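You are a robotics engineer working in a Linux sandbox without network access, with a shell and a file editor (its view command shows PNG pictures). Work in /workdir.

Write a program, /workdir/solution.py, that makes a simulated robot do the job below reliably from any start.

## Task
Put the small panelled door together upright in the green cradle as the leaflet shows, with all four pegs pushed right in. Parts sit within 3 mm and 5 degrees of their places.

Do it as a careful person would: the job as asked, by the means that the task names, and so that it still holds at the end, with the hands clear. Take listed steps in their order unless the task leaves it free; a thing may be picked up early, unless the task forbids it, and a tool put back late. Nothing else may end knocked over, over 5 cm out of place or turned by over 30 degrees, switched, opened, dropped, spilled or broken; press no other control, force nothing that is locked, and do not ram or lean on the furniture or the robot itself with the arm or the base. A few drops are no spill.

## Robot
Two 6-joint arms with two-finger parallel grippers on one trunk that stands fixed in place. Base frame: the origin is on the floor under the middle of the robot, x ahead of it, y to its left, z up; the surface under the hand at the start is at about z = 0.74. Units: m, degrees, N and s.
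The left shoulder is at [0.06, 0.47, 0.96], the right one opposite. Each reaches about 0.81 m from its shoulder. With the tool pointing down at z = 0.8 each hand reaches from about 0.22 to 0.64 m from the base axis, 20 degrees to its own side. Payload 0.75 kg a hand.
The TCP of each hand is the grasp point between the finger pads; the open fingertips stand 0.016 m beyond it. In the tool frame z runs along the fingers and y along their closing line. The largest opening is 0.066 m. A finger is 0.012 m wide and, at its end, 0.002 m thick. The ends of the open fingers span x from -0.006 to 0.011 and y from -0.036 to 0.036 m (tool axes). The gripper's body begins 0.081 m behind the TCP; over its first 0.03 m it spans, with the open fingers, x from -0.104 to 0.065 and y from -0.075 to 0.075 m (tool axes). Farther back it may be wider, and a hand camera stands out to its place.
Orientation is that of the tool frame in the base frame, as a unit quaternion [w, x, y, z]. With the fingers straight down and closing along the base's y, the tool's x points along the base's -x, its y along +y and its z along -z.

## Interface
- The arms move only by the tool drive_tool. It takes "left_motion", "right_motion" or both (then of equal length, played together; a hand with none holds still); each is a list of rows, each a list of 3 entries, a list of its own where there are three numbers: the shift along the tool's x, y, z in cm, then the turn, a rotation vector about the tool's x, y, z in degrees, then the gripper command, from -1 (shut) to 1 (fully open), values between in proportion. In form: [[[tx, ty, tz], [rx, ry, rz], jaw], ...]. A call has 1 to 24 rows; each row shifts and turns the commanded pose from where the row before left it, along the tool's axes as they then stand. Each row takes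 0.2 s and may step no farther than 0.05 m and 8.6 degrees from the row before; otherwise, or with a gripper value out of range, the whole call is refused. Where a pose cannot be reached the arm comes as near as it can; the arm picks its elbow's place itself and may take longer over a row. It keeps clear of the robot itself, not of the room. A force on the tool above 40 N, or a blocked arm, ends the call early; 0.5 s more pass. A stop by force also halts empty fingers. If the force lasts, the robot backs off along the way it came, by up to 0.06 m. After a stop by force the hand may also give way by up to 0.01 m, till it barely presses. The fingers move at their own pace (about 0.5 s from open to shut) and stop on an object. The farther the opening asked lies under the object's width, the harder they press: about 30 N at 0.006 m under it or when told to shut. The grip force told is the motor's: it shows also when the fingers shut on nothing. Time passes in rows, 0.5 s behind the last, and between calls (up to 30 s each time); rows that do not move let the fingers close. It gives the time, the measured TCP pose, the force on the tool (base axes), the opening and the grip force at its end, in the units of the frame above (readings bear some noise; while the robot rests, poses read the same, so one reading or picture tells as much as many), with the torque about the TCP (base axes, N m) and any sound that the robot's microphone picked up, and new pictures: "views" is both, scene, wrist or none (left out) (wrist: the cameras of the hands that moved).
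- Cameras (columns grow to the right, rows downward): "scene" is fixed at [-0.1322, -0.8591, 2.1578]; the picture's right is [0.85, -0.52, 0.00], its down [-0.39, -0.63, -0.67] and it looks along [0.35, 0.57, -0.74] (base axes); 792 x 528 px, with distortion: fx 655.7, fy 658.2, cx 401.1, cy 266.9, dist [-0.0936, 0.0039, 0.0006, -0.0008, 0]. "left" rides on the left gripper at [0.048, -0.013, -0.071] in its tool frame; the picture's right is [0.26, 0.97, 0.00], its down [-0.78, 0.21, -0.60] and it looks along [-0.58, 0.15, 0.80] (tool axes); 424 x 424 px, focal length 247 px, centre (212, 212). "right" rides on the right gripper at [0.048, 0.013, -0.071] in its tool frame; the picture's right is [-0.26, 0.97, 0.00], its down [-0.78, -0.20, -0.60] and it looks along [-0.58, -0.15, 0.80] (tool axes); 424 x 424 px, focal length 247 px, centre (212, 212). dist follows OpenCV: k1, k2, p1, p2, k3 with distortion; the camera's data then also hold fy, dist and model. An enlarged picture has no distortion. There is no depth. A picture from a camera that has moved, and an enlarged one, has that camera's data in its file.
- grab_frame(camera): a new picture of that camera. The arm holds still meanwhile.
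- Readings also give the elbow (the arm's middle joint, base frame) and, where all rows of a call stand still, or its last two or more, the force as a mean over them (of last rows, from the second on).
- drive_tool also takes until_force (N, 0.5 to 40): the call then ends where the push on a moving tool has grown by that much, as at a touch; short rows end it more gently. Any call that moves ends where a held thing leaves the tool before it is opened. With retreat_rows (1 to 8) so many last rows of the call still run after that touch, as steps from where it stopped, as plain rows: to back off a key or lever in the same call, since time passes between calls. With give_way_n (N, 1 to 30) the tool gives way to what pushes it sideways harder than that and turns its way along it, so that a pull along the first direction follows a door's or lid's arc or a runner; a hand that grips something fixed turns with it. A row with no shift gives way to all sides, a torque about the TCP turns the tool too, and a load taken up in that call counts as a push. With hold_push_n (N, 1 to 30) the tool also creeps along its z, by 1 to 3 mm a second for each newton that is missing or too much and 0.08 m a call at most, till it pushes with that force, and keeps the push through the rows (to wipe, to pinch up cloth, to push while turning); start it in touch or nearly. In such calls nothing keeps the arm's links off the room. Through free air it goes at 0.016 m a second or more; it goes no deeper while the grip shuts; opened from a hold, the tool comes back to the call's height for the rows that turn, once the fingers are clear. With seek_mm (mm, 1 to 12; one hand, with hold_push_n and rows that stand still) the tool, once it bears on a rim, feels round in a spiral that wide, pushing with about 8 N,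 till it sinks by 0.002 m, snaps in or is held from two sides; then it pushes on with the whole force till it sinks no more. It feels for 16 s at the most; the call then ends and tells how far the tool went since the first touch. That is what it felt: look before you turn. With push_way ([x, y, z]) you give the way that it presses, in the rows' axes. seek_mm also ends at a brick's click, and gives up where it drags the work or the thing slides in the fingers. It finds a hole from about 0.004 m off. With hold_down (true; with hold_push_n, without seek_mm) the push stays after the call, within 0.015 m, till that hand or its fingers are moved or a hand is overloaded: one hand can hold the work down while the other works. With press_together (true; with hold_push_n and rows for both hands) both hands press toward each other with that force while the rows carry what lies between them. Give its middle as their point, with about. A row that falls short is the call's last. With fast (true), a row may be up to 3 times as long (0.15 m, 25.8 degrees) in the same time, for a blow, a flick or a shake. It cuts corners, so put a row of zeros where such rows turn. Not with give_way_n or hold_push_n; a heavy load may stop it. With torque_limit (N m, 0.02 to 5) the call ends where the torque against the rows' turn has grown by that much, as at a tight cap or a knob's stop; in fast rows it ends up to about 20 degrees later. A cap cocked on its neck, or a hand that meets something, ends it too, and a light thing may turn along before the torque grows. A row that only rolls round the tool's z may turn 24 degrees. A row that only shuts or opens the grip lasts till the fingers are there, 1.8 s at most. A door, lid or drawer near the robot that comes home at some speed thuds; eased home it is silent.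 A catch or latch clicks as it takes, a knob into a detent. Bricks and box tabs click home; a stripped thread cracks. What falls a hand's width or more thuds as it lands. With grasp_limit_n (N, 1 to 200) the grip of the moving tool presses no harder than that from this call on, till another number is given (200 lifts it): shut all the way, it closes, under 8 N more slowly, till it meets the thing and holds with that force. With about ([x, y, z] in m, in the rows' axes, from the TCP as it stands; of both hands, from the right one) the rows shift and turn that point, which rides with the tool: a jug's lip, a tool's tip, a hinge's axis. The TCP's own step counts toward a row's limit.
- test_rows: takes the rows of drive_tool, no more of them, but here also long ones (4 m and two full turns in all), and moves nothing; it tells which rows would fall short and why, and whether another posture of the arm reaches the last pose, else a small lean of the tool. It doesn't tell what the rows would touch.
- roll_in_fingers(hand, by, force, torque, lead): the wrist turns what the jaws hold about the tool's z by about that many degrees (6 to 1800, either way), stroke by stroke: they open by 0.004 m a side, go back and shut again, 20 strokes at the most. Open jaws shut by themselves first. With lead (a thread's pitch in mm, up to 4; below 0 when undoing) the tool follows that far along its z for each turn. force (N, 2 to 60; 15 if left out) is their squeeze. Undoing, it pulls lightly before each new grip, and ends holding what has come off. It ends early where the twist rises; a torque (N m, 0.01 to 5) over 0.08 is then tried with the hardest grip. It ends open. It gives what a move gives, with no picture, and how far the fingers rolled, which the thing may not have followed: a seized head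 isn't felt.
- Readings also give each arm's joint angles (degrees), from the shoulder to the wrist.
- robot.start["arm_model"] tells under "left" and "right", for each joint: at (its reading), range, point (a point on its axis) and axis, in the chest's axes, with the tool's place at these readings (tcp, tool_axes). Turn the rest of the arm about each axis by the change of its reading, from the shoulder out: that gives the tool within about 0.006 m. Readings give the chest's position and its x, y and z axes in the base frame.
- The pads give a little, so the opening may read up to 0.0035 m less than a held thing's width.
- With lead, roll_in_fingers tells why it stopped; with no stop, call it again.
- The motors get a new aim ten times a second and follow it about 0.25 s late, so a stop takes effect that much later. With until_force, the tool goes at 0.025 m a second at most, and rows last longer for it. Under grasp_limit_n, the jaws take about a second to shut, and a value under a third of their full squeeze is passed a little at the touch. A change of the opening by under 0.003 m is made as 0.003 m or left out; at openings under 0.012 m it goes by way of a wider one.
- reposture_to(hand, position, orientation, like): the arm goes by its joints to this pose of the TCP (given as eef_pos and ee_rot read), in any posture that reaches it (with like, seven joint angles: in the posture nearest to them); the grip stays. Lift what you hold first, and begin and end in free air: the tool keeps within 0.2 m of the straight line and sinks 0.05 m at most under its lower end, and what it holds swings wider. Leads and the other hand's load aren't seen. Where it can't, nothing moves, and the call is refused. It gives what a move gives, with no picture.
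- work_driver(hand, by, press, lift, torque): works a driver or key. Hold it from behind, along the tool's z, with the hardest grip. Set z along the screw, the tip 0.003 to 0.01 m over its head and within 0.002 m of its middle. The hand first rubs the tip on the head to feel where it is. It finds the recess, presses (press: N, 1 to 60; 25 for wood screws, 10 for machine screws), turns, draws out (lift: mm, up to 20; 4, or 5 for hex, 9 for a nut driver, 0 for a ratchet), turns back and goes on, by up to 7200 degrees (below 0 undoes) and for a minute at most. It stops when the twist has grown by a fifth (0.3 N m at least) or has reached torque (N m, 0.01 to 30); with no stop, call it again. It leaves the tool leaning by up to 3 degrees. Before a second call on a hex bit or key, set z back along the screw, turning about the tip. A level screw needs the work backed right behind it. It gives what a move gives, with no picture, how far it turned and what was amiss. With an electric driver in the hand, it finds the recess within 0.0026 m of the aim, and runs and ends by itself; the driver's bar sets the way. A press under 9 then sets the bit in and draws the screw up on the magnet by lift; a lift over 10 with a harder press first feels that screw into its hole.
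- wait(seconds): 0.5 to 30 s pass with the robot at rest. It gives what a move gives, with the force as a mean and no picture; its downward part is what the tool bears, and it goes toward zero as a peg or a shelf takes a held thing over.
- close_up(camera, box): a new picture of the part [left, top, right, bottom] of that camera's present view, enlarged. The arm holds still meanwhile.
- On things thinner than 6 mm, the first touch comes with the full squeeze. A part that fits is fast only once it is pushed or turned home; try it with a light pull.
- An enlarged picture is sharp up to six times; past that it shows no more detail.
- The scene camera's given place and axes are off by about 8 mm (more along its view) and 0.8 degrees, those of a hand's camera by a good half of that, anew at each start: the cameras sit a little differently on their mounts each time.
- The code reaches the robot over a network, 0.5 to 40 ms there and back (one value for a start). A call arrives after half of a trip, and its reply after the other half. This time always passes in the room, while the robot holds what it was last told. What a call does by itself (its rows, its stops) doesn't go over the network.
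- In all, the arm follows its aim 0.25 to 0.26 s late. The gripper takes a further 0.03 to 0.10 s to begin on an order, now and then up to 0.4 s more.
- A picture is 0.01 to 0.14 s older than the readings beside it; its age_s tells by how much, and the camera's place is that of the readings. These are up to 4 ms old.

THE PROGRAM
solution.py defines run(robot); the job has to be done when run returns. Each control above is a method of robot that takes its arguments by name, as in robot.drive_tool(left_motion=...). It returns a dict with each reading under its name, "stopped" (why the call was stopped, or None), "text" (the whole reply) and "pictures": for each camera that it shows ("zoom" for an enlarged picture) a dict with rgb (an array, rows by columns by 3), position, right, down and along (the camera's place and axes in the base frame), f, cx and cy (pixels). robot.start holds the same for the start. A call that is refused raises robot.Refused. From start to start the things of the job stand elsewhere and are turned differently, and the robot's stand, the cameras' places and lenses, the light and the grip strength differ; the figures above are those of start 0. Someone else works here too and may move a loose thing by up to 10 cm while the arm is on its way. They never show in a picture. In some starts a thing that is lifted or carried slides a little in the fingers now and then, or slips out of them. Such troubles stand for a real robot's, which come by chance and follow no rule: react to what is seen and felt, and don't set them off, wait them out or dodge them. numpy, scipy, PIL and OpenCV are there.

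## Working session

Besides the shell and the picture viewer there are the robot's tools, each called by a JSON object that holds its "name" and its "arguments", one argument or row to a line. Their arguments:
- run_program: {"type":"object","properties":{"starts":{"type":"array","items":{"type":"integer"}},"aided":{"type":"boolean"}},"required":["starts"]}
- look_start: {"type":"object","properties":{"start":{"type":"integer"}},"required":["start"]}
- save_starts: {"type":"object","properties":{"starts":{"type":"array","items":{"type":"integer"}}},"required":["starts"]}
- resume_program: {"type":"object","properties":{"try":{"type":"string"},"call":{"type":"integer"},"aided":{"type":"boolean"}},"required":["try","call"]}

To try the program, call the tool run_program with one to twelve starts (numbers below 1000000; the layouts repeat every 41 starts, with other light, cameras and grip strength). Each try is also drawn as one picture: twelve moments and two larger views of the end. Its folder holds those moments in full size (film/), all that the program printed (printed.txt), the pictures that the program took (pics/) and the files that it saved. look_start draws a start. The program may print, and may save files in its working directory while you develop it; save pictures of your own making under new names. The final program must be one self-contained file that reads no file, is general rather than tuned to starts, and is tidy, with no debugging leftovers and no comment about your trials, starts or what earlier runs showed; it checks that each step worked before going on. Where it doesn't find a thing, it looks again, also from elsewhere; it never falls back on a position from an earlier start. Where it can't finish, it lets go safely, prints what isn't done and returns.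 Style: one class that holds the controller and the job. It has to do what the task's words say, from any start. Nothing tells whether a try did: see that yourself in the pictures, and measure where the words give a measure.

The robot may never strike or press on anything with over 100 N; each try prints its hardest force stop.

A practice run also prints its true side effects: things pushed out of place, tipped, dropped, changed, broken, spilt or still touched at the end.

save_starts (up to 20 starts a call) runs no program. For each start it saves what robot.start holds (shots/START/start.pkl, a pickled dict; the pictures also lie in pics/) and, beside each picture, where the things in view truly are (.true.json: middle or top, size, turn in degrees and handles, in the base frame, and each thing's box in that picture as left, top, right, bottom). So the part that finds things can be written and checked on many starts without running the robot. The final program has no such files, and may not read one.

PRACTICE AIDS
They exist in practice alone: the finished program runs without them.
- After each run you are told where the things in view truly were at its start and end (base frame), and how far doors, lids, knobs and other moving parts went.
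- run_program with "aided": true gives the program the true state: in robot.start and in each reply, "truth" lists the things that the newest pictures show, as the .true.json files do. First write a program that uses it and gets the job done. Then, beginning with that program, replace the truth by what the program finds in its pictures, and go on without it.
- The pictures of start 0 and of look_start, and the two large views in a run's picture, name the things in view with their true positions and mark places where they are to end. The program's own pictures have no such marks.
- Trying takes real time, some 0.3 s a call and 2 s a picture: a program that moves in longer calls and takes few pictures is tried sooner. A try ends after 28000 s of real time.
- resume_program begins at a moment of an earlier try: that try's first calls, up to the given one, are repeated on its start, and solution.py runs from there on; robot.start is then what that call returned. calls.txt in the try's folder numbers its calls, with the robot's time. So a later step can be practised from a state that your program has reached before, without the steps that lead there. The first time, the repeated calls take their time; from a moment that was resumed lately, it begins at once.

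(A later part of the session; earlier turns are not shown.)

```bash
cd /workdir/dev; tail -4 ../runs/028_start3/log.txt | cut -c1-220; cat ../runs/028_start3/printed.txt | tail -5; tail -3 ../runs/028_start3/calls.txt | cut -c1-200; grep -n "SETBACK\|SLIDE\|FIND\|FOUND\|!!\|REPAIR\|TURNED\|FAILED\|slow route\|  \.\. " ../runs/028_start*/log.txt | cut -c13-215
```

```text
[166 t=392 r=366] look right True q=0.84 n=1 dt=1.9 cam [-0.06 -0.03  0.02  0.01  0.05 -0.11] weak {'peg14': 0.35} 
        focus 0.74 [ 0.13  0.27 -0.04 -0.7   0.37  0.18] sd [0.2  0.38 0.1  0.25 0.16 0.2 ]
[166 t=392 r=367] STEP 2 True offset [ 0.15  0.8  -0.04 -0.7   0.37  0.19] stile true [ -1. 107. 141.] yaw -89.0 tilt 90 est-true [ 0.61  0.63 -0.09] rot [-0.7   0.37  0.36]
[167 t=395 r=368] CHECKPOINT 2
165 392.1 s grab_frame
166 392.2 s close_up
167 395.3 s wait
start14/log.txt:65:[158 t=358 r=343] SETBACK right stile 0 the stile did not settle in its place | offset [-1.53  3.88 -1.29 -1.6  -0.87 -0.16]
start14/log.txt:101:[236 t=524 r=485] SLIDE peg 26.25
start14/log.txt:104:  !! 237 drive_tool stopped in row 17 (left hand): the force on the tool passed its limit at 40 N (the readings are from after the stop); the commanded pose is now the measured one ["
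start14/log.txt:105:  !! 238 drive_tool stopped in row 20 (left hand): the force on the tool passed its limit at 40 N (the readings are from after the stop); the commanded pose is now the measured one ["
start14/log.txt:106:  .. 239 drive_tool ['stops so far: 2, the hardest at 40 N']
start14/log.txt:110:  !! 242 drive_tool stopped in row 18 (left hand): the force on the tool passed its limit at 40 N (the readings are from after the stop); the commanded pose is now the measured one ["
start14/log.txt:111:  !! 243 drive_tool stopped in row 17 (left hand): the force on the tool passed its limit at 40 N (the readings are from after the stop); the commanded pose is now the measured one ["
start14/log.txt:112:  .. 244 drive_tool ['stops so far: 4, the hardest at 40 N']
start14/log.txt:116:  .. 247 drive_tool ['stops so far: 4, the hardest at 40 N']
start14/log.txt:117:  .. 248 drive_tool ['stops so far: 4, the hardest at 40 N']
start14/log.txt:118:[248 t=559 r=539] SETBACK right lower peg 0 the peg sticks in its joint | offset [-2.43 -2.6  27.24 -0.01  2.03 -0.64]
start14/log.txt:119:  .. 249 drive_tool ['stops so far: 4, the hardest at 40 N']
start14/log.txt:120:  .. 250 drive_tool ['stops so far: 4, the hardest at 40 N']
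start14/log.txt:123:  .. 253 drive_tool ['stops so far: 4, the hardest at 40 N']
start14/log.txt:124:  .. 254 reposture_to ['stops so far: 4, the hardest at 40 N']
start14/log.txt:125:  .. 255 drive_tool ['stops so far: 4, the hardest at 40 N']
start14/log.txt:126:  .. 256 drive_tool ['stops so far: 4, the hardest at 40 N']
start14/log.txt:129:[258 t=579 r=556] FIND peg peg true [  -6. -109.   58.] yaw 94.0 tilt 92 est-true [-25.61  -1.48  -1.97] rot [  2.85 -87.34  -0.84]
start14/log.txt:130:  .. 259 drive_tool ['stops so far: 4, the hardest at 40 N']
start14/log.txt:131:  .. 260 drive_tool ['stops so far: 4, the hardest at 40 N']
start14/log.txt:133:  .. 262 drive_tool ['stops so far: 4, the hardest at 40 N']
start14/log.txt:135:  .. 264 drive_tool ['stops so far: 4, the hardest at 40 N']
start14/log.txt:136:  .. 265 drive_tool ['stops so far: 4, the hardest at 40 N']
start14/log.txt:137:  .. 266 drive_tool ['stops so far: 4, the hardest at 40 N']
start14/log.txt:139:  .. 268 drive_tool ['stops so far: 4, the hardest at 40 N']
start14/log.txt:141:  .. 270 drive_tool ['stops so far: 4, the hardest at 40 N']
start14/log.txt:142:  .. 271 drive_tool ['stops so far: 4, the hardest at 40 N']
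start14/log.txt:145:  .. 274 drive_tool ['stops so far: 4, the hardest at 40 N']
start14/log.txt:146:  .. 275 drive_tool ['stops so far: 4, the hardest at 40 N']
start14/log.txt:147:  .. 276 drive_tool ['stops so far: 4, the hardest at 40 N']
start14/log.txt:150:[278 t=646 r=618] FOUND peg true [  -6. -109.   58.] yaw 94.0 tilt 92 est-true [-0.35 -0.04 -0.74] rot [ 13.51 -93.   -11.76] [   9.62 -108.88   58.31]
start14/log.txt:152:  .. 279 wait ['stops so far: 4, the hardest at 40 N']
start14/log.txt:155:  .. 280 drive_tool ['stops so far: 4, the hardest at 40 N']
start14/log.txt:156:  .. 281 drive_tool ['stops so far: 4, the hardest at 40 N']
start14/log.txt:157:  .. 282 drive_tool ['stops so far: 4, the hardest at 40 N']
start14/log.txt:160:  .. 285 drive_tool ['stops so far: 4, the hardest at 40 N']
start14/log.txt:161:  .. 286 drive_tool ['stops so far: 4, the hardest at 40 N']
start14/log.txt:162:  .. 287 drive_tool ['stops so far: 4, the hardest at 40 N']
start14/log.txt:163:  .. 288 drive_tool ['stops so far: 4, the hardest at 40 N']
start14/log.txt:165:  .. 289 drive_tool ['stops so far: 4, the hardest at 40 N']
start14/log.txt:166:  .. 290 drive_tool ['stops so far: 4, the hardest at 40 N']
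start14/log.txt:167:  .. 291 drive_tool ['stops so far: 4, the hardest at 40 N']
start14/log.txt:168:  .. 292 drive_tool ['stops so far: 4, the hardest at 40 N']
start14/log.txt:169:  .. 293 drive_tool ['stops so far: 4, the hardest at 40 N']
start14/log.txt:170:  .. 294 drive_tool ['stops so far: 4, the hardest at 40 N']
start14/log.txt:171:  .. 295 drive_tool ['stops so far: 4, the hardest at 40 N']
start14/log.txt:174:  .. 298 drive_tool ['stops so far: 4, the hardest at 40 N']
start14/log.txt:177:  .. 301 drive_tool ['stops so far: 4, the hardest at 40 N']
start14/log.txt:179:  .. 302 drive_tool ['stops so far: 4, the hardest at 40 N']
start14/log.txt:181:  .. 303 drive_tool ['stops so far: 4, the hardest at 40 N']
start14/log.txt:183:  .. 304 drive_tool ['stops so far: 4, the hardest at 40 N']
start14/log.txt:184:  .. 305 drive_tool ['stops so far: 4, the hardest at 40 N']
start14/log.txt:185:  .. 306 drive_tool ['stops so far: 4, the hardest at 40 N']
start14/log.txt:189:  .. 309 drive_tool ['stops so far: 4, the hardest at 40 N']
start14/log.txt:190:  .. 310 drive_tool ['stops so far: 4, the hardest at 40 N']
start14/log.txt:194:  .. 313 wait ['stops so far: 4, the hardest at 40 N']
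start14/log.txt:197:  .. 314 drive_tool ['stops so far: 4, the hardest at 40 N']
start14/log.txt:198:  .. 315 drive_tool ['stops so far: 4, the hardest at 40 N']
start14/log.txt:199:  .. 316 drive_tool ['stops so far: 4, the hardest at 40 N']
start14/log.txt:202:  .. 319 drive_tool ['stops so far: 4, the hardest at 40 N']
start14/log.txt:203:  .. 320 drive_tool ['stops so far: 4, the hardest at 40 N']
start14/log.txt:204:  .. 321 drive_tool ['stops so far: 4, the hardest at 40 N']
start14/log.txt:205:  .. 322 drive_tool ['stops so far: 4, the hardest at 40 N']
start14/log.txt:206:  .. 323 drive_tool ['stops so far: 4, the hardest at 40 N']
start14/log.txt:207:  .. 324 drive_tool ['stops so far: 4, the hardest at 40 N']
start14/log.txt:208:  .. 325 drive_tool ['stops so far: 4, the hardest at 40 N']
start14/log.txt:209:  .. 326 drive_tool ['stops so far: 4, the hardest at 40 N']
start14/log.txt:211:  .. 327 drive_tool ['stops so far: 4, the hardest at 40 N']
start14/log.txt:212:  .. 328 drive_tool ['stops so far: 4, the hardest at 40 N']
start14/log.txt:213:  .. 329 drive_tool ['stops so far: 4, the hardest at 40 N']
start14/log.txt:214:  .. 330 drive_tool ['stops so far: 4, the hardest at 40 N']
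start14/log.txt:215:  .. 331 drive_tool ['stops so far: 4, the hardest at 40 N']
start14/log.txt:216:  .. 332 drive_tool ['stops so far: 4, the hardest at 40 N']
start14/log.txt:217:  .. 333 drive_tool ['stops so far: 4, the hardest at 40 N']
start14/log.txt:218:  .. 334 drive_tool ['stops so far: 4, the hardest at 40 N']
start14/log.txt:219:  .. 335 drive_tool ['stops so far: 4, the hardest at 40 N']
start14/log.txt:220:  .. 336 drive_tool ['stops so far: 4, the hardest at 40 N']
start14/log.txt:223:  .. 339 drive_tool ['stops so far: 4, the hardest at 40 N']
start14/log.txt:224:  .. 340 drive_tool ['stops so far: 4, the hardest at 40 N']
start14/log.txt:227:  .. 343 drive_tool ['stops so far: 4, the hardest at 40 N']
start14/log.txt:228:  .. 344 drive_tool ['stops so far: 4, the hardest at 40 N']
start14/log.txt:229:  .. 345 drive_tool ['stops so far: 4, the hardest at 40 N']
start14/log.txt:231:  .. 346 drive_tool ['stops so far: 4, the hardest at 40 N']
start14/log.txt:233:  .. 347 drive_tool ['stops so far: 4, the hardest at 40 N']
start14/log.txt:234:  .. 348 drive_tool ['stops so far: 4, the hardest at 40 N']
start14/log.txt:241:  .. 353 drive_tool ['stops so far: 4, the hardest at 40 N']
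start14/log.txt:242:  .. 354 drive_tool ['stops so far: 4, the hardest at 40 N']
start14/log.txt:246:  .. 357 wait ['stops so far: 4, the hardest at 40 N']
start14/log.txt:249:  .. 358 drive_tool ['stops so far: 4, the hardest at 40 N']
start14/log.txt:250:  .. 359 drive_tool ['stops so far: 4, the hardest at 40 N']
start14/log.txt:251:  .. 360 drive_tool ['stops so far: 4, the hardest at 40 N']
start14/log.txt:252:  .. 361 drive_tool ['stops so far: 4, the hardest at 40 N']
start14/log.txt:253:  .. 362 drive_tool ['stops so far: 4, the hardest at 40 N']
start14/log.txt:256:  .. 365 drive_tool ['stops so far: 4, the hardest at 40 N']
start14/log.txt:257:  .. 366 drive_tool ['stops so far: 4, the hardest at 40 N']
start14/log.txt:258:  .. 367 drive_tool ['stops so far: 4, the hardest at 40 N']
start14/log.txt:259:  .. 368 drive_tool ['stops so far: 4, the hardest at 40 N']
start14/log.txt:260:  .. 369 drive_tool ['stops so far: 4, the hardest at 40 N']
start14/log.txt:261:  .. 370 drive_tool ['stops so far: 4, the hardest at 40 N']
start14/log.txt:262:  .. 371 drive_tool ['stops so far: 4, the hardest at 40 N']
start14/log.txt:263:  .. 372 drive_tool ['stops so far: 4, the hardest at 40 N']
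start14/log.txt:265:  .. 373 drive_tool ['stops so far: 4, the hardest at 40 N']
start14/log.txt:266:  .. 374 drive_tool ['stops so far: 4, the hardest at 40 N']
start14/log.txt:267:  .. 375 drive_tool ['stops so far: 4, the hardest at 40 N']
start14/log.txt:268:  .. 376 drive_tool ['stops so far: 4, the hardest at 40 N']
start14/log.txt:269:  .. 377 drive_tool ['stops so far: 4, the hardest at 40 N']
start14/log.txt:270:  .. 378 drive_tool ['stops so far: 4, the hardest at 40 N']
start14/log.txt:271:  .. 379 drive_tool ['stops so far: 4, the hardest at 40 N']
start14/log.txt:272:  .. 380 drive_tool ['stops so far: 4, the hardest at 40 N']
start14/log.txt:273:  .. 381 drive_tool ['stops so far: 4, the hardest at 40 N']
start14/log.txt:274:  .. 382 drive_tool ['stops so far: 4, the hardest at 40 N']
start14/log.txt:278:  .. 387 drive_tool ['stops so far: 4, the hardest at 40 N']
start14/log.txt:282:  .. 392 drive_tool ['stops so far: 4, the hardest at 40 N']
start14/log.txt:283:  .. 393 drive_tool ['stops so far: 4, the hardest at 40 N']
start14/log.txt:284:  .. 394 drive_tool ['stops so far: 4, the hardest at 40 N']
start14/log.txt:286:  .. 395 drive_tool ['stops so far: 4, the hardest at 40 N']
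start14/log.txt:288:  .. 396 drive_tool ['stops so far: 4, the hardest at 40 N']
start14/log.txt:289:  .. 397 drive_tool ['stops so far: 4, the hardest at 40 N']
start14/log.txt:291:  .. 398 drive_tool ['stops so far: 4, the hardest at 40 N']
start14/log.txt:296:  .. 403 drive_tool ['stops so far: 4, the hardest at 40 N']
start14/log.txt:297:  .. 404 drive_tool ['stops so far: 4, the hardest at 40 N']
start14/log.txt:299:  .. 405 drive_tool ['stops so far: 4, the hardest at 40 N']
start14/log.txt:300:  .. 406 drive_tool ['stops so far: 4, the hardest at 40 N']
start14/log.txt:304:  .. 409 wait ['stops so far: 4, the hardest at 40 N']
start14/log.txt:307:  .. 410 drive_tool ['stops so far: 4, the hardest at 40 N']
start14/log.txt:308:  .. 411 drive_tool ['stops so far: 4, the hardest at 40 N']
start14/log.txt:309:  .. 412 drive_tool ['stops so far: 4, the hardest at 40 N']
start14/log.txt:310:  .. 413 drive_tool ['stops so far: 4, the hardest at 40 N']
start14/log.txt:311:  .. 414 drive_tool ['stops so far: 4, the hardest at 40 N']
start14/log.txt:312:  .. 415 drive_tool ['stops so far: 4, the hardest at 40 N']
start14/log.txt:313:  .. 416 drive_tool ['stops so far: 4, the hardest at 40 N']
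start14/log.txt:314:  .. 417 drive_tool ['stops so far: 4, the hardest at 40 N']
start14/log.txt:315:  .. 418 drive_tool ['stops so far: 4, the hardest at 40 N']
start14/log.txt:316:  .. 419 drive_tool ['stops so far: 4, the hardest at 40 N']
start14/log.txt:319:  .. 422 drive_tool ['stops so far: 4, the hardest at 40 N']
start14/log.txt:320:  .. 423 drive_tool ['stops so far: 4, the hardest at 40 N']
start14/log.txt:321:  .. 424 drive_tool ['stops so far: 4, the hardest at 40 N']
start14/log.txt:322:  .. 425 drive_tool ['stops so far: 4, the hardest at 40 N']
start14/log.txt:323:  .. 426 drive_tool ['stops so far: 4, the hardest at 40 N']
start14/log.txt:325:  .. 427 drive_tool ['stops so far: 4, the hardest at 40 N']
start14/log.txt:326:  .. 428 drive_tool ['stops so far: 4, the hardest at 40 N']
start14/log.txt:327:  .. 429 drive_tool ['stops so far: 4, the hardest at 40 N']
start14/log.txt:328:  .. 430 drive_tool ['stops so far: 4, the hardest at 40 N']
start14/log.txt:329:  .. 431 drive_tool ['stops so far: 4, the hardest at 40 N']
start14/log.txt:330:  .. 432 drive_tool ['stops so far: 4, the hardest at 40 N']
start14/log.txt:333:  .. 435 drive_tool ['stops so far: 4, the hardest at 40 N']
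start14/log.txt:334:  .. 436 drive_tool ['stops so far: 4, the hardest at 40 N']
start14/log.txt:335:  .. 437 drive_tool ['stops so far: 4, the hardest at 40 N']
start14/log.txt:336:  .. 438 drive_tool ['stops so far: 4, the hardest at 40 N']
start14/log.txt:337:  .. 439 drive_tool ['stops so far: 4, the hardest at 40 N']
start14/log.txt:338:  .. 440 drive_tool ['stops so far: 4, the hardest at 40 N']
start14/log.txt:339:  .. 441 drive_tool ['stops so far: 4, the hardest at 40 N']
start14/log.txt:340:  .. 442 drive_tool ['stops so far: 4, the hardest at 40 N']
start14/log.txt:342:  .. 443 drive_tool ['stops so far: 4, the hardest at 40 N']
start14/log.txt:343:  .. 444 drive_tool ['stops so far: 4, the hardest at 40 N']
start14/log.txt:344:  .. 445 drive_tool ['stops so far: 4, the hardest at 40 N']
start14/log.txt:345:  .. 446 drive_tool ['stops so far: 4, the hardest at 40 N']
start14/log.txt:346:  .. 447 drive_tool ['stops so far: 4, the hardest at 40 N']
start14/log.txt:347:  .. 448 drive_tool ['stops so far: 4, the hardest at 40 N']
start14/log.txt:348:  .. 449 drive_tool ['stops so far: 4, the hardest at 40 N']
start14/log.txt:349:  .. 450 drive_tool ['stops so far: 4, the hardest at 40 N']
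start14/log.txt:350:  .. 451 drive_tool ['stops so far: 4, the hardest at 40 N']
start14/log.txt:351:  .. 452 drive_tool ['stops so far: 4, the hardest at 40 N']
start14/log.txt:355:  .. 457 drive_tool ['stops so far: 4, the hardest at 40 N']
start14/log.txt:356:  .. 458 drive_tool ['stops so far: 4, the hardest at 40 N']
start14/log.txt:360:  .. 463 drive_tool ['stops so far: 4, the hardest at 40 N']
start14/log.txt:361:  .. 464 drive_tool ['stops so far: 4, the hardest at 40 N']
start14/log.txt:363:  .. 465 drive_tool ['stops so far: 4, the hardest at 40 N']
start14/log.txt:365:  .. 466 drive_tool ['stops so far: 4, the hardest at 40 N']
start14/log.txt:366:  .. 467 drive_tool ['stops so far: 4, the hardest at 40 N']
start14/log.txt:368:  .. 468 drive_tool ['stops so far: 4, the hardest at 40 N']
< truncated lines 180-245 >
...r: 4, the hardest at 40 N']
start14/log.txt:481:  .. 572 drive_tool ['stops so far: 4, the hardest at 40 N']
start14/log.txt:482:  .. 573 drive_tool ['stops so far: 4, the hardest at 40 N']
start14/log.txt:483:  .. 574 drive_tool ['stops so far: 4, the hardest at 40 N']
start14/log.txt:484:  .. 575 drive_tool ['stops so far: 4, the hardest at 40 N']
start14/log.txt:488:  .. 580 drive_tool ['stops so far: 4, the hardest at 40 N']
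start14/log.txt:489:  .. 581 drive_tool ['stops so far: 4, the hardest at 40 N']
start14/log.txt:490:  .. 582 drive_tool ['stops so far: 4, the hardest at 40 N']
start14/log.txt:491:  .. 583 drive_tool ['stops so far: 4, the hardest at 40 N']
start14/log.txt:493:  .. 584 drive_tool ['stops so far: 4, the hardest at 40 N']
start14/log.txt:495:  .. 585 drive_tool ['stops so far: 4, the hardest at 40 N']
start14/log.txt:496:  .. 586 drive_tool ['stops so far: 4, the hardest at 40 N']
start14/log.txt:497:  .. 587 drive_tool ['stops so far: 4, the hardest at 40 N']
start14/log.txt:499:  .. 588 drive_tool ['stops so far: 4, the hardest at 40 N']
start14/log.txt:501:  .. 589 drive_tool ['stops so far: 4, the hardest at 40 N']
start14/log.txt:502:  .. 590 drive_tool ['stops so far: 4, the hardest at 40 N']
start14/log.txt:503:  .. 591 drive_tool ['stops so far: 4, the hardest at 40 N']
start14/log.txt:504:  .. 592 drive_tool ['stops so far: 4, the hardest at 40 N']
start14/log.txt:506:  .. 593 drive_tool ['stops so far: 4, the hardest at 40 N']
start14/log.txt:507:  .. 594 drive_tool ['stops so far: 4, the hardest at 40 N']
start14/log.txt:511:  .. 599 drive_tool ['stops so far: 4, the hardest at 40 N']
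start14/log.txt:512:  .. 600 drive_tool ['stops so far: 4, the hardest at 40 N']
start14/log.txt:513:  .. 601 drive_tool ['stops so far: 4, the hardest at 40 N']
start14/log.txt:518:  .. 606 drive_tool ['stops so far: 4, the hardest at 40 N']
start14/log.txt:519:  .. 607 drive_tool ['stops so far: 4, the hardest at 40 N']
start14/log.txt:523:  .. 611 wait ['stops so far: 4, the hardest at 40 N']
start14/log.txt:526:  .. 612 drive_tool ['stops so far: 4, the hardest at 40 N']
start14/log.txt:527:  .. 613 drive_tool ['stops so far: 4, the hardest at 40 N']
start14/log.txt:528:  .. 614 drive_tool ['stops so far: 4, the hardest at 40 N']
start14/log.txt:531:  .. 617 drive_tool ['stops so far: 4, the hardest at 40 N']
start14/log.txt:532:  .. 618 drive_tool ['stops so far: 4, the hardest at 40 N']
start14/log.txt:533:  .. 619 drive_tool ['stops so far: 4, the hardest at 40 N']
start14/log.txt:534:  .. 620 drive_tool ['stops so far: 4, the hardest at 40 N']
start14/log.txt:535:  .. 621 drive_tool ['stops so far: 4, the hardest at 40 N']
start14/log.txt:536:  .. 622 drive_tool ['stops so far: 4, the hardest at 40 N']
start14/log.txt:538:  .. 623 drive_tool ['stops so far: 4, the hardest at 40 N']
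start14/log.txt:539:  .. 624 drive_tool ['stops so far: 4, the hardest at 40 N']
start14/log.txt:540:  .. 625 drive_tool ['stops so far: 4, the hardest at 40 N']
start14/log.txt:541:  .. 626 drive_tool ['stops so far: 4, the hardest at 40 N']
start14/log.txt:542:  .. 627 drive_tool ['stops so far: 4, the hardest at 40 N']
start14/log.txt:546:  .. 633 drive_tool ['stops so far: 4, the hardest at 40 N']
start14/log.txt:550:  .. 639 drive_tool ['stops so far: 4, the hardest at 40 N']
start14/log.txt:551:  .. 640 drive_tool ['stops so far: 4, the hardest at 40 N']
start14/log.txt:552:  .. 641 drive_tool ['stops so far: 4, the hardest at 40 N']
start14/log.txt:554:  .. 642 drive_tool ['stops so far: 4, the hardest at 40 N']
start14/log.txt:556:  .. 643 drive_tool ['stops so far: 4, the hardest at 40 N']
start14/log.txt:557:  .. 644 drive_tool ['stops so far: 4, the hardest at 40 N']
start14/log.txt:558:  .. 645 drive_tool ['stops so far: 4, the hardest at 40 N']
start14/log.txt:559:  .. 646 drive_tool ['stops so far: 4, the hardest at 40 N']
start14/log.txt:564:  .. 652 drive_tool ['stops so far: 4, the hardest at 40 N']
start14/log.txt:565:  .. 653 drive_tool ['stops so far: 4, the hardest at 40 N']
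start14/log.txt:566:  .. 654 drive_tool ['stops so far: 4, the hardest at 40 N']
start14/log.txt:568:  .. 655 drive_tool ['stops so far: 4, the hardest at 40 N']
start14/log.txt:570:  .. 656 drive_tool ['stops so far: 4, the hardest at 40 N']
start14/log.txt:571:  .. 657 drive_tool ['stops so far: 4, the hardest at 40 N']
start14/log.txt:576:  .. 663 drive_tool ['stops so far: 4, the hardest at 40 N']
start14/log.txt:578:  .. 664 drive_tool ['stops so far: 4, the hardest at 40 N']
start14/log.txt:580:  .. 665 drive_tool ['stops so far: 4, the hardest at 40 N']
start14/log.txt:585:  .. 671 drive_tool ['stops so far: 4, the hardest at 40 N']
start14/log.txt:586:  .. 672 drive_tool ['stops so far: 4, the hardest at 40 N']
start14/log.txt:590:  .. 676 wait ['stops so far: 4, the hardest at 40 N']
start14/log.txt:593:  .. 677 drive_tool ['stops so far: 4, the hardest at 40 N']
start14/log.txt:594:  .. 678 drive_tool ['stops so far: 4, the hardest at 40 N']
start14/log.txt:595:  .. 679 drive_tool ['stops so far: 4, the hardest at 40 N']
start14/log.txt:598:  .. 682 drive_tool ['stops so far: 4, the hardest at 40 N']
start14/log.txt:599:  .. 683 drive_tool ['stops so far: 4, the hardest at 40 N']
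start14/log.txt:600:  .. 684 drive_tool ['stops so far: 4, the hardest at 40 N']
start14/log.txt:601:  .. 685 drive_tool ['stops so far: 4, the hardest at 40 N']
start14/log.txt:602:  .. 686 drive_tool ['stops so far: 4, the hardest at 40 N']
start14/log.txt:603:  .. 687 drive_tool ['stops so far: 4, the hardest at 40 N']
start14/log.txt:605:  .. 688 drive_tool ['stops so far: 4, the hardest at 40 N']
start14/log.txt:606:  .. 689 drive_tool ['stops so far: 4, the hardest at 40 N']
start14/log.txt:607:  .. 690 drive_tool ['stops so far: 4, the hardest at 40 N']
start14/log.txt:608:  .. 691 drive_tool ['stops so far: 4, the hardest at 40 N']
start14/log.txt:609:  .. 692 drive_tool ['stops so far: 4, the hardest at 40 N']
start14/log.txt:612:  .. 695 drive_tool ['stops so far: 4, the hardest at 40 N']
start14/log.txt:615:  .. 698 drive_tool ['stops so far: 4, the hardest at 40 N']
start14/log.txt:616:  .. 699 drive_tool ['stops so far: 4, the hardest at 40 N']
start14/log.txt:617:  .. 700 drive_tool ['stops so far: 4, the hardest at 40 N']
start14/log.txt:619:  .. 701 drive_tool ['stops so far: 4, the hardest at 40 N']
start14/log.txt:621:  .. 702 drive_tool ['stops so far: 4, the hardest at 40 N']
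start14/log.txt:623:  .. 703 drive_tool ['stops so far: 4, the hardest at 40 N']
start14/log.txt:624:  .. 704 drive_tool ['stops so far: 4, the hardest at 40 N']
start14/log.txt:625:  .. 705 drive_tool ['stops so far: 4, the hardest at 40 N']
start14/log.txt:629:  .. 708 drive_tool ['stops so far: 4, the hardest at 40 N']
start14/log.txt:630:  .. 709 drive_tool ['stops so far: 4, the hardest at 40 N']
start14/log.txt:634:  .. 712 wait ['stops so far: 4, the hardest at 40 N']
start14/log.txt:637:  .. 713 drive_tool ['stops so far: 4, the hardest at 40 N']
start14/log.txt:638:  .. 714 drive_tool ['stops so far: 4, the hardest at 40 N']
start14/log.txt:639:  .. 715 drive_tool ['stops so far: 4, the hardest at 40 N']
start14/log.txt:640:  .. 716 drive_tool ['stops so far: 4, the hardest at 40 N']
start14/log.txt:643:  .. 719 drive_tool ['stops so far: 4, the hardest at 40 N']
start14/log.txt:644:  .. 720 drive_tool ['stops so far: 4, the hardest at 40 N']
start14/log.txt:645:  .. 721 drive_tool ['stops so far: 4, the hardest at 40 N']
start14/log.txt:646:  .. 722 drive_tool ['stops so far: 4, the hardest at 40 N']
start14/log.txt:648:  .. 723 drive_tool ['stops so far: 4, the hardest at 40 N']
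start14/log.txt:649:  .. 724 drive_tool ['stops so far: 4, the hardest at 40 N']
start14/log.txt:650:  .. 725 drive_tool ['stops so far: 4, the hardest at 40 N']
start14/log.txt:651:  .. 726 drive_tool ['stops so far: 4, the hardest at 40 N']
start14/log.txt:652:  .. 727 drive_tool ['stops so far: 4, the hardest at 40 N']
start14/log.txt:653:  .. 728 drive_tool ['stops so far: 4, the hardest at 40 N']
start14/log.txt:656:  .. 731 drive_tool ['stops so far: 4, the hardest at 40 N']
start14/log.txt:659:  .. 734 drive_tool ['stops so far: 4, the hardest at 40 N']
start14/log.txt:660:  .. 735 drive_tool ['stops so far: 4, the hardest at 40 N']
start14/log.txt:661:  .. 736 drive_tool ['stops so far: 4, the hardest at 40 N']
start14/log.txt:663:  .. 737 drive_tool ['stops so far: 4, the hardest at 40 N']
start14/log.txt:665:  .. 738 drive_tool ['stops so far: 4, the hardest at 40 N']
start14/log.txt:667:  .. 739 drive_tool ['stops so far: 4, the hardest at 40 N']
start14/log.txt:668:  .. 740 drive_tool ['stops so far: 4, the hardest at 40 N']
start14/log.txt:672:  .. 743 drive_tool ['stops so far: 4, the hardest at 40 N']
start14/log.txt:673:  .. 744 drive_tool ['stops so far: 4, the hardest at 40 N']
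start14/log.txt:677:  .. 747 wait ['stops so far: 4, the hardest at 40 N']
start14/log.txt:679:  .. 748 drive_tool ['stops so far: 4, the hardest at 40 N']
start14/log.txt:680:  .. 749 drive_tool ['stops so far: 4, the hardest at 40 N']
start14/log.txt:681:  .. 750 drive_tool ['stops so far: 4, the hardest at 40 N']
start14/log.txt:684:  .. 753 drive_tool ['stops so far: 4, the hardest at 40 N']
start14/log.txt:687:  .. 756 drive_tool ['stops so far: 4, the hardest at 40 N']
start14/log.txt:688:  .. 757 drive_tool ['stops so far: 4, the hardest at 40 N']
start14/log.txt:691:  .. 760 drive_tool ['stops so far: 4, the hardest at 40 N']
start14/log.txt:692:  .. 761 drive_tool ['stops so far: 4, the hardest at 40 N']
start14/log.txt:695:  .. 764 drive_tool ['stops so far: 4, the hardest at 40 N']
start14/log.txt:696:  .. 765 drive_tool ['stops so far: 4, the hardest at 40 N']
start14/log.txt:697:  .. 766 drive_tool ['stops so far: 4, the hardest at 40 N']
start14/log.txt:698:  .. 767 drive_tool ['stops so far: 4, the hardest at 40 N']
start14/log.txt:699:  .. 768 drive_tool ['stops so far: 4, the hardest at 40 N']
start14/log.txt:700:  .. 770 wait ['stops so far: 4, the hardest at 40 N']
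start15/log.txt:201:[474 t=1044 r=909] SETBACK right light panel 0 the panel slid in the fingers | offset [-24.07  -1.44 158.27   0.01   0.01   0.12]
start15/log.txt:340:[750 t=1530 r=1435] SETBACK left upper peg 0 the peg did not settle in its place | offset [ 0.75 -1.94  2.42  0.12 -3.16 -0.48]
start15/log.txt:353:[769 t=1562 r=1469] REPAIR right upper peg [-0.21 -0.36  3.23 -0.7  -8.51 -0.08]
start16/log.txt:56:[141 t=333 r=297] SETBACK right stile 0 the stile did not settle in its place | offset [-1.22  2.3  -2.01 -0.66 -0.47 -0.26]
start16/log.txt:222:[497 t=1109 r=980] SETBACK left light panel 0 the fingers missed the panel | offset [  49.12 -254.39  -71.54   -0.05   -0.04    0.14]
start16/log.txt:232:[528 t=1182 r=1033] SETBACK left light panel 1 the panel slid in the fingers | offset [-21.95  -2.04 158.67  -0.45   0.09  -0.3 ]
start16/log.txt:269:[593 t=1281 r=1134] SETBACK top rail 0 the top rail is not in its place | offset [-167.67    5.37 -210.04   -0.04    0.02   -0.19]
start16/log.txt:280:[614 t=1311 r=1166] FIND top rail top rail true [-104. -102.   18.] yaw -65.0 tilt 90 est-true [-61.25 103.97  -0.04] rot [-0.04  0.02  0.06]
start16/log.txt:301:[672 t=1537 r=1516] TURNED ROUND top rail
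start16/log.txt:304:[677 t=1547 r=1524] FOUND top rail true [-104. -102.   18.] yaw -65.0 tilt 90 est-true [-0.36 -0.7   0.23] rot [ 0.1   0.14 25.27] [-104.41 -102.68    0.23]
start16/log.txt:382:[835 t=1867 r=1821] REPAIR left upper peg [ 0.2   0.98  2.44  3.69 -4.68  0.2 ]
start17/log.txt:304:[663 t=1415 r=1286] SETBACK right upper peg 0 the peg did not settle in its place | offset [ 1.17 -2.08  2.84  1.07 -2.13 -0.42]
start18/log.txt:24:  !! 65 drive_tool stopped in row 12 (left hand): the held thing left the tool; the commanded pose is now the measured one ["left joints allow a turn about the tool's z of: [100.0, -24
start18/log.txt:25:[65 t=165 r=140] SETBACK bottom rail 0 the bottom rail slipped out of the fingers | offset [-99.78  -2.03  -9.    -0.36  -0.27  -0.62]
start18/log.txt:26:[67 t=170 r=143] FIND bottom rail bottom rail true [-100.    0.   22.] yaw -91.0 tilt 90 est-true [ 0.35 -2.08 27.  ] rot [-0.36 -0.27 -0.67]
start18/log.txt:33:[83 t=233 r=224] TURNED ROUND bottom rail
start18/log.txt:36:[87 t=238 r=229] FOUND bottom rail true [-100.    0.   22.] yaw -91.0 tilt 90 est-true [-0.42  0.08  0.33] rot [  0.02  -0.08 178.93] [-100.42    0.1     0.33]
start18/log.txt:244:[544 t=1212 r=1079] SETBACK left light panel 0 the panel is not in its place | offset [  49.01 -253.01  -71.51   -0.1    -0.08    0.31]
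start19/log.txt:233:[525 t=1135 r=980] SLIDE panel 10.0
start19/log.txt:236:[525 t=1135 r=981] SETBACK left light panel 0 the panel did not settle in its place | offset [ 0.19  1.47  9.01  0.06  0.41 -0.49]
start19/log.txt:269:[581 t=1256 r=1108] SETBACK left light panel 1 the panel does not go into its joint | offset [ 1.25 -1.29  7.38 -0.7  -0.59 -0.5 ]
start45/log.txt:56:[136 t=326 r=300] SETBACK right stile 0 the stile did not settle in its place | offset [-1.54  2.27 -1.18 -1.3  -0.76 -0.08]
start45/log.txt:89:[198 t=453 r=428] SETBACK left stile 0 the stile did not settle in its place | offset [ 1.09  2.24 -0.89 -1.33  0.72  0.12]
start45/log.txt:160:[351 t=782 r=690] SETBACK right dark panel 0 the panel slid in the fingers | offset [-23.63  19.98  29.84   0.4   -0.34  -0.14]
start45/log.txt:178:[383 t=836 r=745] SETBACK right dark panel 1 the panel did not settle in its place | offset [ 0.48 -1.46  0.03 -0.06  0.24 -0.33]
start45/log.txt:280:[624 t=1327 r=1160] REPAIR left lower peg [-0.97 -0.07  2.02 -1.78 -2.3  -0.45]
start45/log.txt:302:[679 t=1456 r=1274] TURNED ROUND top rail
start45/log.txt:303:[679 t=1456 r=1274] SETBACK top rail 0 the top rail is the wrong way round | offset [ -26.26    2.92   39.92 -176.92   -0.19   -3.43]
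start45/log.txt:305:[684 t=1480 r=1290] SETBACK top rail 1 the top rail lies badly for fitting | offset [-133.64 -114.1  -210.   -180.     -0.99    0.  ]
start45/log.txt:308:[689 t=1486 r=1300] TURNED ROUND top rail
start7/log.txt:265:[581 t=1238 r=1093] SETBACK top rail 0 the top rail is not in its place | offset [-166.45   -0.43 -209.98    0.01    0.02    0.31]
start7/log.txt:270:[590 t=1252 r=1107] FIND top rail top rail true [-123.  -89.   18.] yaw -90.0 tilt 90 est-true [-42.22  88.83   0.02] rot [ 0.01  0.02 -0.  ]
start7/log.txt:281:[614 t=1330 r=1200] TURNED ROUND top rail
start7/log.txt:292:[639 t=1410 r=1338] TURNED ROUND top rail
start7/log.txt:295:[644 t=1418 r=1347] FOUND top rail true [-123.  -89.   18.] yaw -90.0 tilt 90 est-true [-0.08 -0.05  0.18] rot [0.01 0.06 0.28] [-123.1   -89.05    0.18]
start7/log.txt:355:[770 t=1665 r=1630] SLIDE peg 3.0
start7/log.txt:360:[771 t=1671 r=1633] REPAIR right lower peg [-0.27 -1.48  1.95  1.72  0.1   0.47]
```

```bash
cd /workdir/dev; ls; wc -l src/*; cat mk.sh; cat go.sh; ls ../runs | tail -30; df -h /workdir | tail -1
```

```text
ba.pk
ba.py
base.py
cal.pk
cal1.py
cal1.txt
cal2.py
cal3.py
e1.py
e2.py
e3.py
e4.py
e5.py
e6.py
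fb.py
go.sh
he.pk
ix.pk
kin.py
lib0.py
look.py
m1.txt
m2.txt
mk.sh
model0.py
mont.py
params.pk
r1.py
r2.py
r3.py
r4.py
r5.py
scan.py
sol.py
src
src_025
stack.py
sub.py
t1.py
t2.py
t3.py
t_board.py
t_ck.py
t_fit.py
t_fit2.py
t_mock.py
t_off.py
t_p.py
t_peg.py
t_plan.py
t_rep.py
t_route.py
t_route2.py
t_slack.py
t_slack2.py
t_slack3.py
tail.py
vis0.py
x1.py
x2.py
x3.py
x4.py
x5.py
x6.py
x7.py
   222 src/a_geo.py
   153 src/b_kit.py
   122 src/c_vis.py
   338 src/d_ctl.py
   328 src/e_see.py
   180 src/f_start.py
   150 src/g_plan.py
   213 src/h_hand.py
   308 src/i_job.py
  2014 total
#!/bin/bash
cd /workdir/dev
cat src/*.py > sol.py
if [ -n "$1" ]; then cat sol.py tail.py $1.py > ../solution.py; else cp sol.py ../solution.py; fi
python3 -c "import ast;ast.parse(open('../solution.py').read())"; wc -l sol.py
#!/bin/bash
# go.sh xN checkpoint first last
cd /workdir/dev; ./mk.sh $1
echo "CK, FIRST, LAST = '/workdir/runs/$2', $3, $4" >> ../solution.py
025_start3
025_start6
025_start7
025_start8
025_start9
026_start14
026_start3
026_start6
027_start11
027_start12
027_start13
027_start14
027_start15
027_start16
027_start17
027_start18
027_start3
027_start4
027_start6
027_start7
028_start14
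028_start15
028_start16
028_start17
028_start18
028_start19
028_start3
028_start45
028_start46
028_start7
/dev/vda        252G  6.0G   76G   8% /
```

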